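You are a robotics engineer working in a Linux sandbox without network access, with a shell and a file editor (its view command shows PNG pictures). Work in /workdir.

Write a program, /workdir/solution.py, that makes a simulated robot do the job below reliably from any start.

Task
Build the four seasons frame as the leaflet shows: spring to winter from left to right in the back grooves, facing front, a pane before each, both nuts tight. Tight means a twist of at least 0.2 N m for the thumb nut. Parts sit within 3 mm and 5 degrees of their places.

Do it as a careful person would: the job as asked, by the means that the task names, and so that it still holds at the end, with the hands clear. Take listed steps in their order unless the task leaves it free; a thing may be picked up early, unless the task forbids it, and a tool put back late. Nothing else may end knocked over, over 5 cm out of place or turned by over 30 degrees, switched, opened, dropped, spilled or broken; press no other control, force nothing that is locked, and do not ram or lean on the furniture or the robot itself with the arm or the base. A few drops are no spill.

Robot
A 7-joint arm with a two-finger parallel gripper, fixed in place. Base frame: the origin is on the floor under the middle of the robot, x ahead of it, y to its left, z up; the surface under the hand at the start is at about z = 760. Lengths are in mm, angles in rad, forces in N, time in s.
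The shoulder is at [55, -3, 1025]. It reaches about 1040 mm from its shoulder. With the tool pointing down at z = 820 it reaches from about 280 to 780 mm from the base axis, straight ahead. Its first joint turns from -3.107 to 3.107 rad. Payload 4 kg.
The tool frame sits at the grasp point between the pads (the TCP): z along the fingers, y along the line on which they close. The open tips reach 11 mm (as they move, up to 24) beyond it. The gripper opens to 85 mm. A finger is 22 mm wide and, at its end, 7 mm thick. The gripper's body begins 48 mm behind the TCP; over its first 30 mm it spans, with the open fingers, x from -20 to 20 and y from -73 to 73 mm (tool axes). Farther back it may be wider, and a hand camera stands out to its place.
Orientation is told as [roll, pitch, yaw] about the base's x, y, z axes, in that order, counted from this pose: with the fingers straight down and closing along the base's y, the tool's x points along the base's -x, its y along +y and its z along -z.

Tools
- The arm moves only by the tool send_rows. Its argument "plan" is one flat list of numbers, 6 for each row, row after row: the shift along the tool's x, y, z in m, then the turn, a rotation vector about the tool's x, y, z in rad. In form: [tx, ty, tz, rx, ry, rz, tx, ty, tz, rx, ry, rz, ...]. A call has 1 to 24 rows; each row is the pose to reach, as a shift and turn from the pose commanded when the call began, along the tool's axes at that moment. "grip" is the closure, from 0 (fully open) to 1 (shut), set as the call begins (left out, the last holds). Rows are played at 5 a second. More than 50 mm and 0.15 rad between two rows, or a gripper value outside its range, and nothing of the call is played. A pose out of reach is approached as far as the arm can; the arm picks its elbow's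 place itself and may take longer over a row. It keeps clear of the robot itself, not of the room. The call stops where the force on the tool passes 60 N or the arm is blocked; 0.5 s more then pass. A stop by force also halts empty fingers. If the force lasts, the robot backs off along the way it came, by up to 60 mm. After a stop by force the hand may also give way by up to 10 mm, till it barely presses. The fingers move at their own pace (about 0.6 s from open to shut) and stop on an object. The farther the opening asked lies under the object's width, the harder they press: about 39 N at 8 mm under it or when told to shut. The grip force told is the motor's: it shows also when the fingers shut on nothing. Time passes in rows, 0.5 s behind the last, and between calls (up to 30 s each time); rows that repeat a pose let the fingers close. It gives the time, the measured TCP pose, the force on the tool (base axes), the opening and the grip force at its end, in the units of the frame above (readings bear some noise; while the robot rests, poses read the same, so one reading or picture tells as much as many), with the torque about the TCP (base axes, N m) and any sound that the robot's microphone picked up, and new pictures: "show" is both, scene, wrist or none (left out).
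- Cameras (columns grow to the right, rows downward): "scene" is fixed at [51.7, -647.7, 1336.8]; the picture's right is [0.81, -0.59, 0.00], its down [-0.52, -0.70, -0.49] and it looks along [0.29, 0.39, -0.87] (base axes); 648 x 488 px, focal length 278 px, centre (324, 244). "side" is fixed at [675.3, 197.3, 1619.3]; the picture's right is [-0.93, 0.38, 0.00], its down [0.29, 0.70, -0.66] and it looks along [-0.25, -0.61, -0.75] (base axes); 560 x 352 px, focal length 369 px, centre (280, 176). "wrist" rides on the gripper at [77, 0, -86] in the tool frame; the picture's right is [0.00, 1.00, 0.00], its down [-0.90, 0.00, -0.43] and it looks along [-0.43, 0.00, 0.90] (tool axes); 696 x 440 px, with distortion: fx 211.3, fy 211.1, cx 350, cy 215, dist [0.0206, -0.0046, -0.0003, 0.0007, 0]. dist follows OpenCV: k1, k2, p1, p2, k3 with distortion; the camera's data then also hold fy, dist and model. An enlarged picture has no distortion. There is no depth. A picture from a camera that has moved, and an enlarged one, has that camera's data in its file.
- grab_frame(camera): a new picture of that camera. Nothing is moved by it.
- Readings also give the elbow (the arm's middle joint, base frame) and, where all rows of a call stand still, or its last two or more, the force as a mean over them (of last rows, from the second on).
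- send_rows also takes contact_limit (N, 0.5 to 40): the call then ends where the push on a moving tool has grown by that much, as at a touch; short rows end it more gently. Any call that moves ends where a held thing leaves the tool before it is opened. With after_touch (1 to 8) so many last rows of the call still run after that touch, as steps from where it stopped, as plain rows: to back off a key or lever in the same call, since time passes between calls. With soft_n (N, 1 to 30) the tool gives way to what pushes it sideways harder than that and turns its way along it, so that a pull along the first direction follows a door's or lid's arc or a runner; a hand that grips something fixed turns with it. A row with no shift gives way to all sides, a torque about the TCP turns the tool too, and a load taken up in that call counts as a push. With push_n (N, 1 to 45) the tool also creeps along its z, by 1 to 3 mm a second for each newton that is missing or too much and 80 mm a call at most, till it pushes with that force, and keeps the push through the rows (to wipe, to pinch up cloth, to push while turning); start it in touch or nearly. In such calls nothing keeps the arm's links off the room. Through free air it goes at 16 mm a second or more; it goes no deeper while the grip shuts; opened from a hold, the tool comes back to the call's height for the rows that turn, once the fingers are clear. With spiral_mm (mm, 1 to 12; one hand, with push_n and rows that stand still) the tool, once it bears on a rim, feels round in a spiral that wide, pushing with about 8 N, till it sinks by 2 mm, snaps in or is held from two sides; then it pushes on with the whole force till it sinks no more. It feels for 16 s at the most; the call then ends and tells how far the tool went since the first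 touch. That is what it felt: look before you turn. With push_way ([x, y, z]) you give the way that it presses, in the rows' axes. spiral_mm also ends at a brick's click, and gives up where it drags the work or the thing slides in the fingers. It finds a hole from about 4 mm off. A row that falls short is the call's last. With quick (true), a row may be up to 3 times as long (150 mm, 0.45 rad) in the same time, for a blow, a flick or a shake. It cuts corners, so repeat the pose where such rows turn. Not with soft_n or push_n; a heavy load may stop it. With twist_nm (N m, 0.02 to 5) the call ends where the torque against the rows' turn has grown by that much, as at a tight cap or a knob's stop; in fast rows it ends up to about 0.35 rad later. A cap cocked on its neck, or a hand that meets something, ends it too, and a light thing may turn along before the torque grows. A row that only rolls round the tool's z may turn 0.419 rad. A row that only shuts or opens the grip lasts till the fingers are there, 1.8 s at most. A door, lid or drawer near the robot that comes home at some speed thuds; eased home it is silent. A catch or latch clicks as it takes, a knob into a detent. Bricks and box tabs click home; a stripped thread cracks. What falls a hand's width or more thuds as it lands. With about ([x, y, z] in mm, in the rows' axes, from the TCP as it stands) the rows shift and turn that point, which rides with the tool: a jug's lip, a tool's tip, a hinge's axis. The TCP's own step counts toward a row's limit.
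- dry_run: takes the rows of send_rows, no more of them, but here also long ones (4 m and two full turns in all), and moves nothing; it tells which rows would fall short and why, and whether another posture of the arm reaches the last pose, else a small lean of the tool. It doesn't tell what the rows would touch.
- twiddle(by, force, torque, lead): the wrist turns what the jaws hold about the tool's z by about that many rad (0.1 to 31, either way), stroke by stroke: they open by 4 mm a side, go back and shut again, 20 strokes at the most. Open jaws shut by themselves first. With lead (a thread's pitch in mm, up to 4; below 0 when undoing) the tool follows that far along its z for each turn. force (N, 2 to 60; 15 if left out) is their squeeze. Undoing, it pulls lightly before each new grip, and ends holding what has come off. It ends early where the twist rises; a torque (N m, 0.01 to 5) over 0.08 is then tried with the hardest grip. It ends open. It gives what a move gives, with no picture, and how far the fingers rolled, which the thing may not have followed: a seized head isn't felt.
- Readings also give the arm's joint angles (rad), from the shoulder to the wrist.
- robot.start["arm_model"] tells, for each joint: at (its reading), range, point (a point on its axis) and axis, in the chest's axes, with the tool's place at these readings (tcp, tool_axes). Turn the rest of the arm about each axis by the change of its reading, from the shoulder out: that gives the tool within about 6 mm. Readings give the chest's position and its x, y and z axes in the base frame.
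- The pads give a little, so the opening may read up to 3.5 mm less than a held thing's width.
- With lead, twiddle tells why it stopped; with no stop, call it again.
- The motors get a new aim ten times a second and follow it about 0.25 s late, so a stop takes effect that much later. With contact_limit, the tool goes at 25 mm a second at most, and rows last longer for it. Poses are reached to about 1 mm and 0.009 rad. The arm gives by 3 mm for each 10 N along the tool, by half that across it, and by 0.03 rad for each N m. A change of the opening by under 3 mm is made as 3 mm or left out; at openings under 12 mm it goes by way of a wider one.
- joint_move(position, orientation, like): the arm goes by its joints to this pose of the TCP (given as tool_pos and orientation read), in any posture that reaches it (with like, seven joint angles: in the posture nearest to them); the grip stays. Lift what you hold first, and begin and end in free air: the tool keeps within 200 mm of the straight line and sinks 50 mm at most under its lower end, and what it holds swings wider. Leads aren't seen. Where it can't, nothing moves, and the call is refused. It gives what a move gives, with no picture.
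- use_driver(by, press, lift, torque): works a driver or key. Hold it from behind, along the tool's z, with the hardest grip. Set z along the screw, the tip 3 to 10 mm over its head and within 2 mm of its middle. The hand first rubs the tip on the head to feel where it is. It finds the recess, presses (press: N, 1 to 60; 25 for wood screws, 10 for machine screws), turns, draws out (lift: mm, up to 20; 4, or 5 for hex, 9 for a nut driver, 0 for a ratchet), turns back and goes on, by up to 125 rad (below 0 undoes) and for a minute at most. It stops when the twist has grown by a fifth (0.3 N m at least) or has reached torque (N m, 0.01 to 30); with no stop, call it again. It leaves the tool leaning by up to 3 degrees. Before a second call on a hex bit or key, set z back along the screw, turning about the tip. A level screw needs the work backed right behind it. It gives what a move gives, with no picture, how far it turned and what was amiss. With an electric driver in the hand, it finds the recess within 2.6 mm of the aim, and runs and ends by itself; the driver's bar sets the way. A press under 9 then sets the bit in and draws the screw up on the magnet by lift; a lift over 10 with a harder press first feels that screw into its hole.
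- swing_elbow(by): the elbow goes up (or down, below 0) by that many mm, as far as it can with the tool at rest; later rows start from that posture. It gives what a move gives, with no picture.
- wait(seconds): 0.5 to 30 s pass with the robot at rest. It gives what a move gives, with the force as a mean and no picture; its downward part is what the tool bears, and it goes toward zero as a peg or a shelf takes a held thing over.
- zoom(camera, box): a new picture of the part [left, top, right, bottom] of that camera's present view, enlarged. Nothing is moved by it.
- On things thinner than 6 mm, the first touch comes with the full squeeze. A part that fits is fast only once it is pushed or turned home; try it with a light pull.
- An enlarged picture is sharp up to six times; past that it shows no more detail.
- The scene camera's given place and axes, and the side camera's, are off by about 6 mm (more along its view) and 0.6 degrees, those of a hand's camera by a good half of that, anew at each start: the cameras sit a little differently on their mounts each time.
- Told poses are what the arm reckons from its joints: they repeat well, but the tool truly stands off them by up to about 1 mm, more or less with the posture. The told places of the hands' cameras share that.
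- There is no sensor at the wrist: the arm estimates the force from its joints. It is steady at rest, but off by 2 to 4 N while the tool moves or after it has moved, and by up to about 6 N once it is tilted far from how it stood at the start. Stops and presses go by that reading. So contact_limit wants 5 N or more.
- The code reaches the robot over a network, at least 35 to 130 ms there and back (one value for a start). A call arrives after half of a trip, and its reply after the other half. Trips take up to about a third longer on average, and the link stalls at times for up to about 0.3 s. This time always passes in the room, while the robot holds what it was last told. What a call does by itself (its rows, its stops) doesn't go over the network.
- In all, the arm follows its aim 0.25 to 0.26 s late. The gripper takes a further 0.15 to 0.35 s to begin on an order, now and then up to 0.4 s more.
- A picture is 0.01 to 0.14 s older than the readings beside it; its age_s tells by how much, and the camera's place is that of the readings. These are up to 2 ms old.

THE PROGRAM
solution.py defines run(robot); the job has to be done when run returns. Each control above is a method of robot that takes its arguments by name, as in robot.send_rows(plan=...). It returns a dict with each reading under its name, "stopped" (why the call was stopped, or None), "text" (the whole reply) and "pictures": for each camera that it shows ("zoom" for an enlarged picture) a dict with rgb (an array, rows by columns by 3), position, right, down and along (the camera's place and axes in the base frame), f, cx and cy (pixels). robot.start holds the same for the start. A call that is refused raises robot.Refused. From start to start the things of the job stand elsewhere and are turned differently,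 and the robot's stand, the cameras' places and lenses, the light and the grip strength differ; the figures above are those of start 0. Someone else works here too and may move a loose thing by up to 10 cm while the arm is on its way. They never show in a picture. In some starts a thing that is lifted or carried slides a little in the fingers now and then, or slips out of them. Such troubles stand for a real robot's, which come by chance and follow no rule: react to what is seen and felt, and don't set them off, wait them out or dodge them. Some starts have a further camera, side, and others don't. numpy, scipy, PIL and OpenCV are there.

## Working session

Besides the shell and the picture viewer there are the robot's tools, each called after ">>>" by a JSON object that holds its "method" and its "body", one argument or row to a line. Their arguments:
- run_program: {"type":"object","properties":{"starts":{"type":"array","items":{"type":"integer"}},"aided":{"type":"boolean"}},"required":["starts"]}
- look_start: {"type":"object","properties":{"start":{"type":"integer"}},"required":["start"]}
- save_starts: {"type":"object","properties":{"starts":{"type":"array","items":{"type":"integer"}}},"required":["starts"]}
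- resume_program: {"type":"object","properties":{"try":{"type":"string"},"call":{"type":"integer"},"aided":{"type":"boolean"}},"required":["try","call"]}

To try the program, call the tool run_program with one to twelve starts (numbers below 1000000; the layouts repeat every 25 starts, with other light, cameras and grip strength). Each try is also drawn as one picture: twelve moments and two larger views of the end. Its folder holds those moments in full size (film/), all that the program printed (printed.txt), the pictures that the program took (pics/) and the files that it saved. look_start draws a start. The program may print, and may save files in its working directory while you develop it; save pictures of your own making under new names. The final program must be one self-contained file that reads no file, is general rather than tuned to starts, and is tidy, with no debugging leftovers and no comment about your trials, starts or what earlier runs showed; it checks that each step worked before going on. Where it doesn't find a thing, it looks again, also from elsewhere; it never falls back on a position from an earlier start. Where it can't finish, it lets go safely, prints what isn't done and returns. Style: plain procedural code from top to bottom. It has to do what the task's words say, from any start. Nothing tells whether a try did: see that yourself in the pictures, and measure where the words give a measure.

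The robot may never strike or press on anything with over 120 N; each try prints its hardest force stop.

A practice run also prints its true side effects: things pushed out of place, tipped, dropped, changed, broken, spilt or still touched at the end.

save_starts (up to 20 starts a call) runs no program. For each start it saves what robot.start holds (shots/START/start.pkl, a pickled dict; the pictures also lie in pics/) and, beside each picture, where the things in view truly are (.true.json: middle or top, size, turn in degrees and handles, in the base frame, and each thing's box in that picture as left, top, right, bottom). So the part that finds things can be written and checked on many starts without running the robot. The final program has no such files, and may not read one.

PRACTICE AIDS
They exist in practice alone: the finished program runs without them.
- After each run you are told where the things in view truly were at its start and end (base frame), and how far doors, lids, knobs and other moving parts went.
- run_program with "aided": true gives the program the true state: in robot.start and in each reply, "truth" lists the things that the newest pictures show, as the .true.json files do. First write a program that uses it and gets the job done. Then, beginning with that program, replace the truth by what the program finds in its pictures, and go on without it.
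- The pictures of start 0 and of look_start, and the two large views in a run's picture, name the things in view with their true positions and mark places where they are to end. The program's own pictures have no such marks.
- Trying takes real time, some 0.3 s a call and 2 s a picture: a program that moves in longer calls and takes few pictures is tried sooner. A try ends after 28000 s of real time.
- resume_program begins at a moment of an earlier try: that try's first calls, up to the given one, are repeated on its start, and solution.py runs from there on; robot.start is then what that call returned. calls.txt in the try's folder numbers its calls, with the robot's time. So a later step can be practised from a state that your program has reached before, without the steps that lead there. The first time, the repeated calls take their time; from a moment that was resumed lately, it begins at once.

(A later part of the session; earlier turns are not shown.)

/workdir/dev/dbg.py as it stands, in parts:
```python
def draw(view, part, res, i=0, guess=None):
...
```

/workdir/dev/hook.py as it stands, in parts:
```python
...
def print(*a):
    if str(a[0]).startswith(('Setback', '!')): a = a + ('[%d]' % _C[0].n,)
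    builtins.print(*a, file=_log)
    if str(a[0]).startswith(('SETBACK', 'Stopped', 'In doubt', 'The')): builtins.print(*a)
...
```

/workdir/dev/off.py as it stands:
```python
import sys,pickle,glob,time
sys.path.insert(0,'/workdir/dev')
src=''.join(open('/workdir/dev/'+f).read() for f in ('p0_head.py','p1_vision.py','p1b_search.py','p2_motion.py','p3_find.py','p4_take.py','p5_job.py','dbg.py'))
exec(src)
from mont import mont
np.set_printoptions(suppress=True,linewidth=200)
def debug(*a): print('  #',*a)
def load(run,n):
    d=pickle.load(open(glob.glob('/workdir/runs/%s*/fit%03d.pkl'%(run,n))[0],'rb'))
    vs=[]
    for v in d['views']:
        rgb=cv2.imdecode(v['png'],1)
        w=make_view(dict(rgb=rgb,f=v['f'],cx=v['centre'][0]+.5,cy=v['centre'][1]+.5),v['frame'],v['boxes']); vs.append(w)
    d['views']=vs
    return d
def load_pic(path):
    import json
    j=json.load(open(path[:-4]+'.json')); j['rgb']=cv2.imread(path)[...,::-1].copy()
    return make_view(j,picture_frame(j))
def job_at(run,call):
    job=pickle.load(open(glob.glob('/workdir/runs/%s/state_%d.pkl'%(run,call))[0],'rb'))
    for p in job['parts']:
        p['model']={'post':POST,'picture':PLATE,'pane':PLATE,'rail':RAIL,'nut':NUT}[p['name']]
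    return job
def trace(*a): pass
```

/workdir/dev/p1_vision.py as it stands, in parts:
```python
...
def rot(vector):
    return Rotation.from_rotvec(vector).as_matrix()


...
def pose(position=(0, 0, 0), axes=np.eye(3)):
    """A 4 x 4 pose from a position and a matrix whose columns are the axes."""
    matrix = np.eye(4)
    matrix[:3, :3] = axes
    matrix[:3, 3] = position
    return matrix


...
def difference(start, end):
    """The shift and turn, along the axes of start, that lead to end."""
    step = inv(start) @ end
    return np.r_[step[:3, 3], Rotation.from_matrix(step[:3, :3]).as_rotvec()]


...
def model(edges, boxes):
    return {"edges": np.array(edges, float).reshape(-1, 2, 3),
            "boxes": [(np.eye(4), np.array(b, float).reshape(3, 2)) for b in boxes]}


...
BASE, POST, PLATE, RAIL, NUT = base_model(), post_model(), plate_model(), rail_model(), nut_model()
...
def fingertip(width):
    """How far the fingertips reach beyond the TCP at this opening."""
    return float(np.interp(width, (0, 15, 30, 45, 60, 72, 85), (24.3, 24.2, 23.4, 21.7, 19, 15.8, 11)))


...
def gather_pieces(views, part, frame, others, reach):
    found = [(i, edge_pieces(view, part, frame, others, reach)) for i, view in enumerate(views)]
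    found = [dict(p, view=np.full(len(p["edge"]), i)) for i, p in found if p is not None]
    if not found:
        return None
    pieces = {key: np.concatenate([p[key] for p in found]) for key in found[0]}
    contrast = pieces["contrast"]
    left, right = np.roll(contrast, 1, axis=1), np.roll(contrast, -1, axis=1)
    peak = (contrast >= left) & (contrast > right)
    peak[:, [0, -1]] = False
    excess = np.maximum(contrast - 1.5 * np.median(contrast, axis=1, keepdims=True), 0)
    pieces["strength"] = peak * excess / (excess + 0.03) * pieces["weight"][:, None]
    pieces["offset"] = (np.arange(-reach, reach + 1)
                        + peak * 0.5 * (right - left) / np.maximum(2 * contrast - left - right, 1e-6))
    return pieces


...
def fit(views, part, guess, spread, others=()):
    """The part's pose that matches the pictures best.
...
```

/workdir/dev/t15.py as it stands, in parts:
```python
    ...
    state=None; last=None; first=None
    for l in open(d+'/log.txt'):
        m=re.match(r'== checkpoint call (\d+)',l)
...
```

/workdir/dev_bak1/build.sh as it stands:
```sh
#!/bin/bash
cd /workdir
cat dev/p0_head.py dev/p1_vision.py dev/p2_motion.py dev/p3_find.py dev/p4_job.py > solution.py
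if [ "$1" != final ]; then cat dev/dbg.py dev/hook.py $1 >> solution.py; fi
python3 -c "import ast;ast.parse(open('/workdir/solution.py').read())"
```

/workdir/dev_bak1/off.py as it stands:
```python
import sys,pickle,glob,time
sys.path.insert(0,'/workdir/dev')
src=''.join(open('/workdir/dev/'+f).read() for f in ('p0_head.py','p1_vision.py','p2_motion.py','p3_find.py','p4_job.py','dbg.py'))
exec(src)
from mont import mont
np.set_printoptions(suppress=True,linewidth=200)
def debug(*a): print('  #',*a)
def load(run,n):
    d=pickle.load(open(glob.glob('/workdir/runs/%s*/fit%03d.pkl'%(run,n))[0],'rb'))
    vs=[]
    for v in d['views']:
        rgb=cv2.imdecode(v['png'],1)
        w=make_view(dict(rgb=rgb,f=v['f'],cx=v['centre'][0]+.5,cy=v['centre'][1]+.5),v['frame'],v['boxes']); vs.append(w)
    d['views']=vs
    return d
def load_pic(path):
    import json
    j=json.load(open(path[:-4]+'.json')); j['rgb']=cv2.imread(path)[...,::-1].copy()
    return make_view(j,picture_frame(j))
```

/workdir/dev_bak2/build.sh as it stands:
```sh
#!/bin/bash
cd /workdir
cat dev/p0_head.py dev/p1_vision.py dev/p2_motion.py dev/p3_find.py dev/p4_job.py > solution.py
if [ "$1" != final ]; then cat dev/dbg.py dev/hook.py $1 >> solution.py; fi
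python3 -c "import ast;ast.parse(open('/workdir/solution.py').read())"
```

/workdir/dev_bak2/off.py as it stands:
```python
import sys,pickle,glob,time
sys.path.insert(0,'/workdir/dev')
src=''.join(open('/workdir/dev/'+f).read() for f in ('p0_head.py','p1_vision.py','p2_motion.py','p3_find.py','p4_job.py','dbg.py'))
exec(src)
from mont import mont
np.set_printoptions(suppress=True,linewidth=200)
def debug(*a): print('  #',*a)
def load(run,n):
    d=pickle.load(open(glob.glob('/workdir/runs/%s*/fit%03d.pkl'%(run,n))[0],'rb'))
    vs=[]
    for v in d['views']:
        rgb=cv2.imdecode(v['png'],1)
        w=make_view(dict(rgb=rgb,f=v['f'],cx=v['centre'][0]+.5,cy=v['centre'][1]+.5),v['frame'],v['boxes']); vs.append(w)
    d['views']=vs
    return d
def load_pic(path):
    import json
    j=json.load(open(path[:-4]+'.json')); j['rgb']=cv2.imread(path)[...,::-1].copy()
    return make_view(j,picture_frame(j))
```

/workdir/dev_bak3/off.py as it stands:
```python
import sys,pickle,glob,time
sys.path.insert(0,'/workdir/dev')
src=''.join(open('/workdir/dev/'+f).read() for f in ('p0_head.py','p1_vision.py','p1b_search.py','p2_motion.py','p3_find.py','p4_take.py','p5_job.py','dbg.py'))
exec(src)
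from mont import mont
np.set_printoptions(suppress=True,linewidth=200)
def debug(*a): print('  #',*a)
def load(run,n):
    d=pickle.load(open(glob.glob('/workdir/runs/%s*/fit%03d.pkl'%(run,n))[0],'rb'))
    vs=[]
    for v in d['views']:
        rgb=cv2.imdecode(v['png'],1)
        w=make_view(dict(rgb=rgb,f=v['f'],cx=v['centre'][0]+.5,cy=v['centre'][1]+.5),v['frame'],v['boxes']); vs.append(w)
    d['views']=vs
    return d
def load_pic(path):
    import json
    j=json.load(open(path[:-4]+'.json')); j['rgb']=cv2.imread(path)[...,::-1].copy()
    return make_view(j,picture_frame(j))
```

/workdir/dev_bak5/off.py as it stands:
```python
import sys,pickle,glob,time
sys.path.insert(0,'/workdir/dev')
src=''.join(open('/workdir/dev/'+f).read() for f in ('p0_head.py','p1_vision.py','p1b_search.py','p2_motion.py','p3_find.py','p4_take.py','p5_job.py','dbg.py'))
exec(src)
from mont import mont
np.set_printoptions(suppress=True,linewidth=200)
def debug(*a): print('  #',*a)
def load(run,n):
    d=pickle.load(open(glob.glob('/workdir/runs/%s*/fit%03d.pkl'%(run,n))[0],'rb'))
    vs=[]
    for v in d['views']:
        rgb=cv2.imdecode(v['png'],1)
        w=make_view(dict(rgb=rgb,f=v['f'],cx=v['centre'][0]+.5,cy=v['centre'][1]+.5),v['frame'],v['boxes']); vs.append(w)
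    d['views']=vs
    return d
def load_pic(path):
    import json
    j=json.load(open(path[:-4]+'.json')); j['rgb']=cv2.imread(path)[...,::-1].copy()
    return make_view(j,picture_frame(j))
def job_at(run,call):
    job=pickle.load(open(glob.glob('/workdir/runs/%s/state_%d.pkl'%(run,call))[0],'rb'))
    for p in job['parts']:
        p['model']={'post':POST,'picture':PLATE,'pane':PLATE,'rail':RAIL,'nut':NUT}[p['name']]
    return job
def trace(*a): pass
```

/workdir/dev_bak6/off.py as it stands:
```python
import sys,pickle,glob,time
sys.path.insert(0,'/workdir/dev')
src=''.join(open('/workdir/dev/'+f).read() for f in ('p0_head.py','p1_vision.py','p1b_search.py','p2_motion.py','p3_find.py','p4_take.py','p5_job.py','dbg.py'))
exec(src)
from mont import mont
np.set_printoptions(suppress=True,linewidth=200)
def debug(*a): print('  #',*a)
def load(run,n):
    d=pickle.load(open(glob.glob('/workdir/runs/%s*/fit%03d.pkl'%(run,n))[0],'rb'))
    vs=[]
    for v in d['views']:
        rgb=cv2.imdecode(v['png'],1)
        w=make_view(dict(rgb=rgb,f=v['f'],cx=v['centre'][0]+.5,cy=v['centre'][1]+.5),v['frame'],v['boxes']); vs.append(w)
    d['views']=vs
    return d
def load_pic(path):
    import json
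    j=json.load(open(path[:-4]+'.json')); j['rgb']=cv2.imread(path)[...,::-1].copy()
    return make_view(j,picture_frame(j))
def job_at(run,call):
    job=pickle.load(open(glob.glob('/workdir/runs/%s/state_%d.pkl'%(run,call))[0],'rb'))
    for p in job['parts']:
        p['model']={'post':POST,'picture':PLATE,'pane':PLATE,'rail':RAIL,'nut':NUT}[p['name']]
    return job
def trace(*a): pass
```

```bash
cd /workdir && cat > /tmp/q.py <<'E'
exec(open('/workdir/dev/off.py').read())
fs=[]
for run,n in (('028_start301',72),('028_start309',72)):
    D=load(run,n); pads=pose((0,0,fingertip(28)-8))
    G=[pads@pose(axes=rot((0,s,0)))@inv(pads)@D['guess'] for s in np.linspace(-.3,.3,21)]
    F=[fit(D['views'],RAIL,g,(3,.6,1,.004,.012,.001)) for g in G]; f=max(F,key=evidence)
    print([(round(difference(np.eye(4),x['frame']@pose(axes=rot((np.pi,0,0))))[4]*57.3),round(float(x['quality']),2),x['count']) for x in F])
    print(D['views'][0]['frame'][:3,3], D['views'][0]['f'])
    for x in (f,F[10]):
        fs.append('/tmp/v%d.png'%len(fs)); cv2.imwrite(fs[-1],cv2.resize(draw(D['views'][0],RAIL,x,0)[:,230:470,::-1],None,fx=1.5,fy=1.5))
cv2.imwrite('/tmp/a.png',np.hstack([cv2.imread(f) for f in fs]))
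E
python3 /tmp/q.py
```

```text
[(-31, 0.18, 33), (-29, 0.2, 33), (-28, 0.21, 33), (-26, 0.24, 33), (-24, 0.36, 35), (-21, 0.53, 34), (-20, 0.6, 34), (-18, 0.64, 34), (-16, 0.79, 34), (-15, 0.83, 34), (-14, 0.84, 34), (-13, 0.78, 34), (-12, 0.78, 34), (-11, 0.56, 34), (-7, 0.46, 33), (-6, 0.31, 34), (-4, 0.29, 26), (-2, 0.28, 26), (0, 0.23, 26), (1, 0.22, 25), (3, 0.1, 26)]
[ 77.84137164  -2.19769201 -88.59994171] 457.7
[(-17, 0.09, 33), (-15, 0.1, 33), (-14, 0.13, 34), (-12, 0.15, 34), (-10, 0.18, 36), (-8, 0.29, 36), (-6, 0.31, 36), (-5, 0.34, 37), (-3, 0.38, 35), (-2, 0.4, 35), (1, 0.45, 34), (2, 0.47, 34), (3, 0.5, 35), (6, 0.64, 35), (6, 0.67, 35), (7, 0.68, 35), (8, 0.7, 35), (11, 0.41, 27), (12, 0.4, 27), (14, 0.32, 27), (17, 0.19, 26)]
[ 73.7669391    0.40749287 -78.77949225] 359.4
```

View /tmp/a.png

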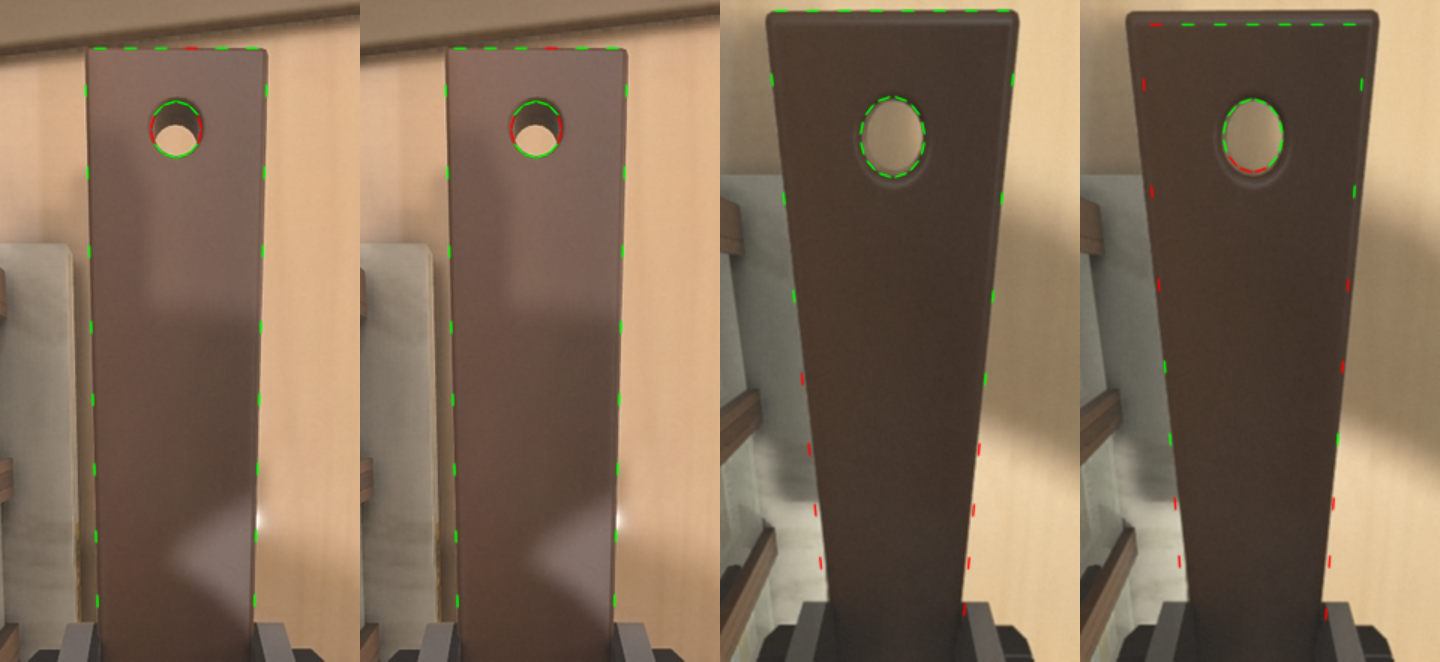

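```bash
cd /workdir && cat > /tmp/q.py <<'E'
exec(open('/workdir/dev/off.py').read())
import re
for z,w in ((9.3,14),):
  END=model([((55,y,z),(138,y,z)) for y in (-w,w)]+[((140,-13,z),(140,13,z))],[])
  for d in sorted(glob.glob('runs/028_*')):
    L=open(d+'/log.txt').read().split('\n'); k=0
    for i,l in enumerate(L):
        m=re.search(r'fit(\d+) lay_rail',l)
        if m and k<4:
            k+=1
            D=load(d[5:],int(m[1])); pads=pose((0,0,fingertip(28)-8))
            G=[pads@pose((0,0,s2),rot((0,s,0)))@inv(pads)@D['guess'] for s in (-.2,0,.2) for s2 in (0,8)]
            F=[fit(D['views'],END,fit(D['views'],END,g,(5,.6,4,.002,.08,.002))['frame'],(2,.5,2,.002,.03,.002)) for g in G]; f=max(F,key=evidence)
            print(d[-3:],m[1],(difference(D['guess'],f['frame'])*[1,1,1,57.3,57.3,57.3]).round(1),(difference(D['frame'],f['frame'])*[1,1,1,57.3,57.3,57.3]).round(1)[[0,2,4]],'q %.2f'%f['quality'],sum(x['quality']>f['quality']-.03 for x in F),re.sub(' +',' ',L[i+1][29:]))
E
python3 /tmp/q.py
```

```text
300 075 [ 1.3 -0.1 -3.   0.  -0.7  0.2] [-0.1 -1.5 -1.3] q 0.83 4 [-0.7, 0. , 1.4]), -135.0, 0)
301 072 [ 0.8 -0.1 -1.3 -0.  -0.3 -0. ] [-0.2 -0.7 -0.9] q 0.80 6 [-1.7, 0. , 0.7]), -135.0, 0)
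302 074 [ 0.5 -0.2 -3.5  0.  -0.9 -0.1] [ 0.  -1.6 -1.3] q 0.74 5 [-0.7, 0.6, 1.8]), -135.0, 0)
303 072 [-0.2 -0.3 -0.9 -0.  -0.4  0.3] [-0.1 -0.6 -0.8] q 0.81 3 [-0.8, -0.2, 0.3]), -135.0, 1)
304 072 [ 0.4 -0.  -1.1  0.  -0.2 -0.2] [-0.1 -0.4 -0.7] q 0.76 5 [0.1, 0.4, 0.9]), -135.0, 0)
305 072 [ 0.3  0.4 -0.3 -0.   0.5 -0.1] [-0.   0.4 -0.2] q 0.85 6 [-0.9, -0.2, 1.2]), -135.0, 0)
305 138 [-0.1  0.6  2.3 -0.   1.7 -0. ] [-0.   2.4  0.8] q 0.81 5 [-0.3, -0.2, 0.6]), 45.0, 0)
305 204 [ 0.2  0.5  0.9 -0.   1.1 -0. ] [-0.   1.2  0.2] q 0.83 6 [-0.5, -0.2, 0.2]), -134.0, 0)
305 270 [ 0.2  0.2 -0.8  0.  -0.1 -0. ] [-0.  -0.1 -0.6] q 0.86 6 [ 0.1, -0.2, 2. ]), -135.0, 0)
306 072 [ 0.8  0.5 -3.4 -0.  -0.9  0.3] [ 0.5 -1.5 -1.2] q 0.81 4 [-0.1, -0.2, 1.6]), -134.0, 0)
307 128 [ 0.8  0.7 -0.7 -0.  -0.   0.3] [-0.1 -0.1 -0.6] q 0.79 4 [-1.2, 0.3, 1.8]), -135.0, 1)
308 130 [ 0.4  0.8  4.7 -0.   3.   0.1] [-0.1  6.   2.4] q 0.74 4 [-0. , -0.7, 1.4]), -135.0, 0)
308 132 [-2.1  0.5  5.3  0.1  1.6 -0.2] [-1.9  6.5 -0.4] q 0.67 3 [0.9, 0.2, 6.1]), -136.0, 4)
308 198 [-0.4  0.2 -2.7 -0.  -0.9  0.4] [ 0.  -1.5 -1.3] q 0.79 3 [-0.4, -0.2, 0.9]), 45.0, 0)
308 200 [-1.3  0.1  4.5  0.1  2.  -0.1] [-1.4  5.2 -0.1] q 0.69 4 [0. , 0.3, 6. ]), 44.0, 4)
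309 072 [  3.8   0.3 -17.8  -0.  -12.8   0. ] [  3.4 -19.2 -11.6] q 0.89 4 [ 1.5, -0.6, -18. ]), -135.0, 13)
309 074 [  1.9   0.2 -16.6  -0.1  -7.2   0.3] [  1.8 -15.   -7.1] q 0.87 3 [ -0. , -0.7, -13.6]), -136.0, 7)
309 076 [  0.1  -0.4 -10.8   0.   -0.7  -0.1] [ 0.3 -4.9 -2.8] q 0.84 5 [-0.4, -1.2, -3.7]), -136.0, 5)
309 078 [-0.4 -0.2 -0.2  0.   4.  -0.2] [0.2 2.4 1.1] q 0.80 4 [-0.2, -0.2, 3.7]), -135.0, 4)
310 072 [ 0.6  0.7 -0.2 -0.  -1.6 -0.3] [-0.  -0.4 -0.7] q 0.81 6 [-0.2, -0. , -3.9]), -135.0, 4)
311 077 [ 1.4 -0.3 -0.6  0.   0.   0.2] [-0.1  0.1 -0.4] q 0.83 6 [-0.6, 0.6, 0.7]), -135.0, 0)
```

```bash
cd /workdir && sed -i 's|peak \* excess / (excess + 0.03)|peak * excess / (excess + part.get("contrast", 0.03))|' dev/p1_vision.py && sed -i 's|END=model(\(.*\))$|END=dict(model(\1),contrast=0.15)|' /tmp/q.py && python3 /tmp/q.py
```

```text
300 075 [ 1.3 -0.1 -3.1 -0.  -0.7  0.2] [-0.1 -1.6 -1.4] q 0.52 4 [-0.7, 0. , 1.4]), -135.0, 0)
301 072 [ 0.7 -0.1 -1.2 -0.  -0.2 -0. ] [-0.3 -0.6 -0.9] q 0.49 5 [-1.7, 0. , 0.7]), -135.0, 0)
302 074 [-0.3  0.8  8.2 -0.   3.4 -0.1] [-0.9 10.1  3. ] q 0.42 5 [-0.7, 0.6, 1.8]), -135.0, 0)
303 072 [-0.2 -0.1  0.9 -0.   0.5  0.2] [-0.1  1.2  0.1] q 0.52 5 [-0.8, -0.2, 0.3]), -135.0, 1)
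304 072 [ 0.5 -0.1 -0.6 -0.   0.1 -0.2] [-0.1  0.1 -0.4] q 0.44 4 [0.1, 0.4, 0.9]), -135.0, 0)
305 072 [ 0.3  0.4 -0.3 -0.   0.4 -0.1] [-0.   0.4 -0.2] q 0.56 5 [-0.9, -0.2, 1.2]), -135.0, 0)
305 138 [-0.1  0.6  2.  -0.   1.6 -0. ] [-0.   2.2  0.7] q 0.53 5 [-0.3, -0.2, 0.6]), 45.0, 0)
305 204 [ 0.2  0.5  0.6 -0.   1.  -0. ] [-0.   0.9  0.1] q 0.54 5 [-0.5, -0.2, 0.2]), -134.0, 0)
305 270 [ 0.2  0.2 -0.8  0.  -0.2 -0. ] [-0.1 -0.1 -0.6] q 0.57 6 [ 0.1, -0.2, 2. ]), -135.0, 0)
306 072 [ 0.8  0.6 -3.4 -0.  -0.9  0.2] [ 0.5 -1.6 -1.3] q 0.51 3 [-0.1, -0.2, 1.6]), -134.0, 0)
307 128 [ 0.8  0.7 -0.7 -0.  -0.   0.2] [-0.1 -0.1 -0.6] q 0.48 3 [-1.2, 0.3, 1.8]), -135.0, 1)
308 130 [0.4 0.8 4.8 0.  3.  0.1] [-0.1  6.   2.4] q 0.46 3 [-0. , -0.7, 1.4]), -135.0, 0)
308 132 [-2.2  0.4  4.4  0.1  1.  -0.1] [-1.9  5.7 -0.9] q 0.40 3 [0.9, 0.2, 6.1]), -136.0, 4)
308 198 [-0.4  0.4 -0.3 -0.   0.4  0.3] [-0.   0.9  0. ] q 0.45 4 [-0.4, -0.2, 0.9]), 45.0, 0)
308 200 [-1.3  0.1  4.3  0.1  1.8 -0.1] [-1.4  5.  -0.3] q 0.41 4 [0. , 0.3, 6. ]), 44.0, 4)
309 072 [  3.8   0.3 -17.8  -0.  -12.8   0. ] [  3.4 -19.1 -11.5] q 0.62 3 [ 1.5, -0.6, -18. ]), -135.0, 13)
309 074 [  2.    0.3 -16.6  -0.1  -7.2   0.3] [  1.8 -15.   -7.2] q 0.60 3 [ -0. , -0.7, -13.6]), -136.0, 7)
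309 076 [  0.1  -0.4 -10.7   0.   -0.6  -0.1] [ 0.3 -4.9 -2.7] q 0.58 5 [-0.4, -1.2, -3.7]), -136.0, 5)
309 078 [-0.4 -0.2 -0.3  0.   4.  -0.2] [0.2 2.3 1. ] q 0.50 4 [-0.2, -0.2, 3.7]), -135.0, 4)
310 072 [ 1.1  0.1 -5.5  0.  -4.2 -0. ] [ 0.4 -5.7 -3.3] q 0.57 5 [-0.2, -0. , -3.9]), -135.0, 4)
311 077 [ 1.4 -0.2 -0.2  0.   0.2  0.1] [-0.1  0.5 -0.2] q 0.54 5 [-0.6, 0.6, 0.7]), -135.0, 0)
```

```bash
cd /workdir; wc -l dev/*.py; cat dev/build.sh
```

```text
    45 dev/base.py
    23 dev/dbg.py
    14 dev/dd.py
    30 dev/drops.py
    21 dev/e1.py
    33 dev/e2.py
    38 dev/e3.py
    18 dev/e4.py
     7 dev/ed.py
    91 dev/hook.py
    18 dev/lg.py
    18 dev/mont.py
     7 dev/noscrew.py
    25 dev/off.py
    60 dev/p0_head.py
   412 dev/p1_vision.py
   110 dev/p1b_search.py
   234 dev/p2_motion.py
   447 dev/p3_find.py
   411 dev/p4_take.py
   337 dev/p5_job.py
     6 dev/resume.py
    15 dev/scan.py
    21 dev/t1.py
    26 dev/t10.py
    31 dev/t11.py
    15 dev/t12.py
    26 dev/t13.py
     8 dev/t14.py
    28 dev/t15.py
    46 dev/t2.py
    24 dev/t3.py
    17 dev/t4.py
    16 dev/t5.py
    16 dev/t6.py
    44 dev/t7.py
    13 dev/t8.py
    18 dev/t9.py
     7 dev/v.py
    18 dev/vis0.py
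     6 dev/x1.py
    37 dev/x2.py
    18 dev/x3.py
    18 dev/x4.py
    20 dev/x_hand.py
    37 dev/x_nd.py
    26 dev/x_nut.py
  2956 total
#!/bin/bash
cd /workdir
cat dev/p0_head.py dev/p1_vision.py dev/p1b_search.py dev/p2_motion.py dev/p3_find.py dev/p4_take.py dev/p5_job.py > solution.py
if [ "$1" != final ]; then cat dev/dbg.py dev/hook.py $1 >> solution.py; fi
python3 -c "import ast;ast.parse(open('/workdir/solution.py').read())"
```

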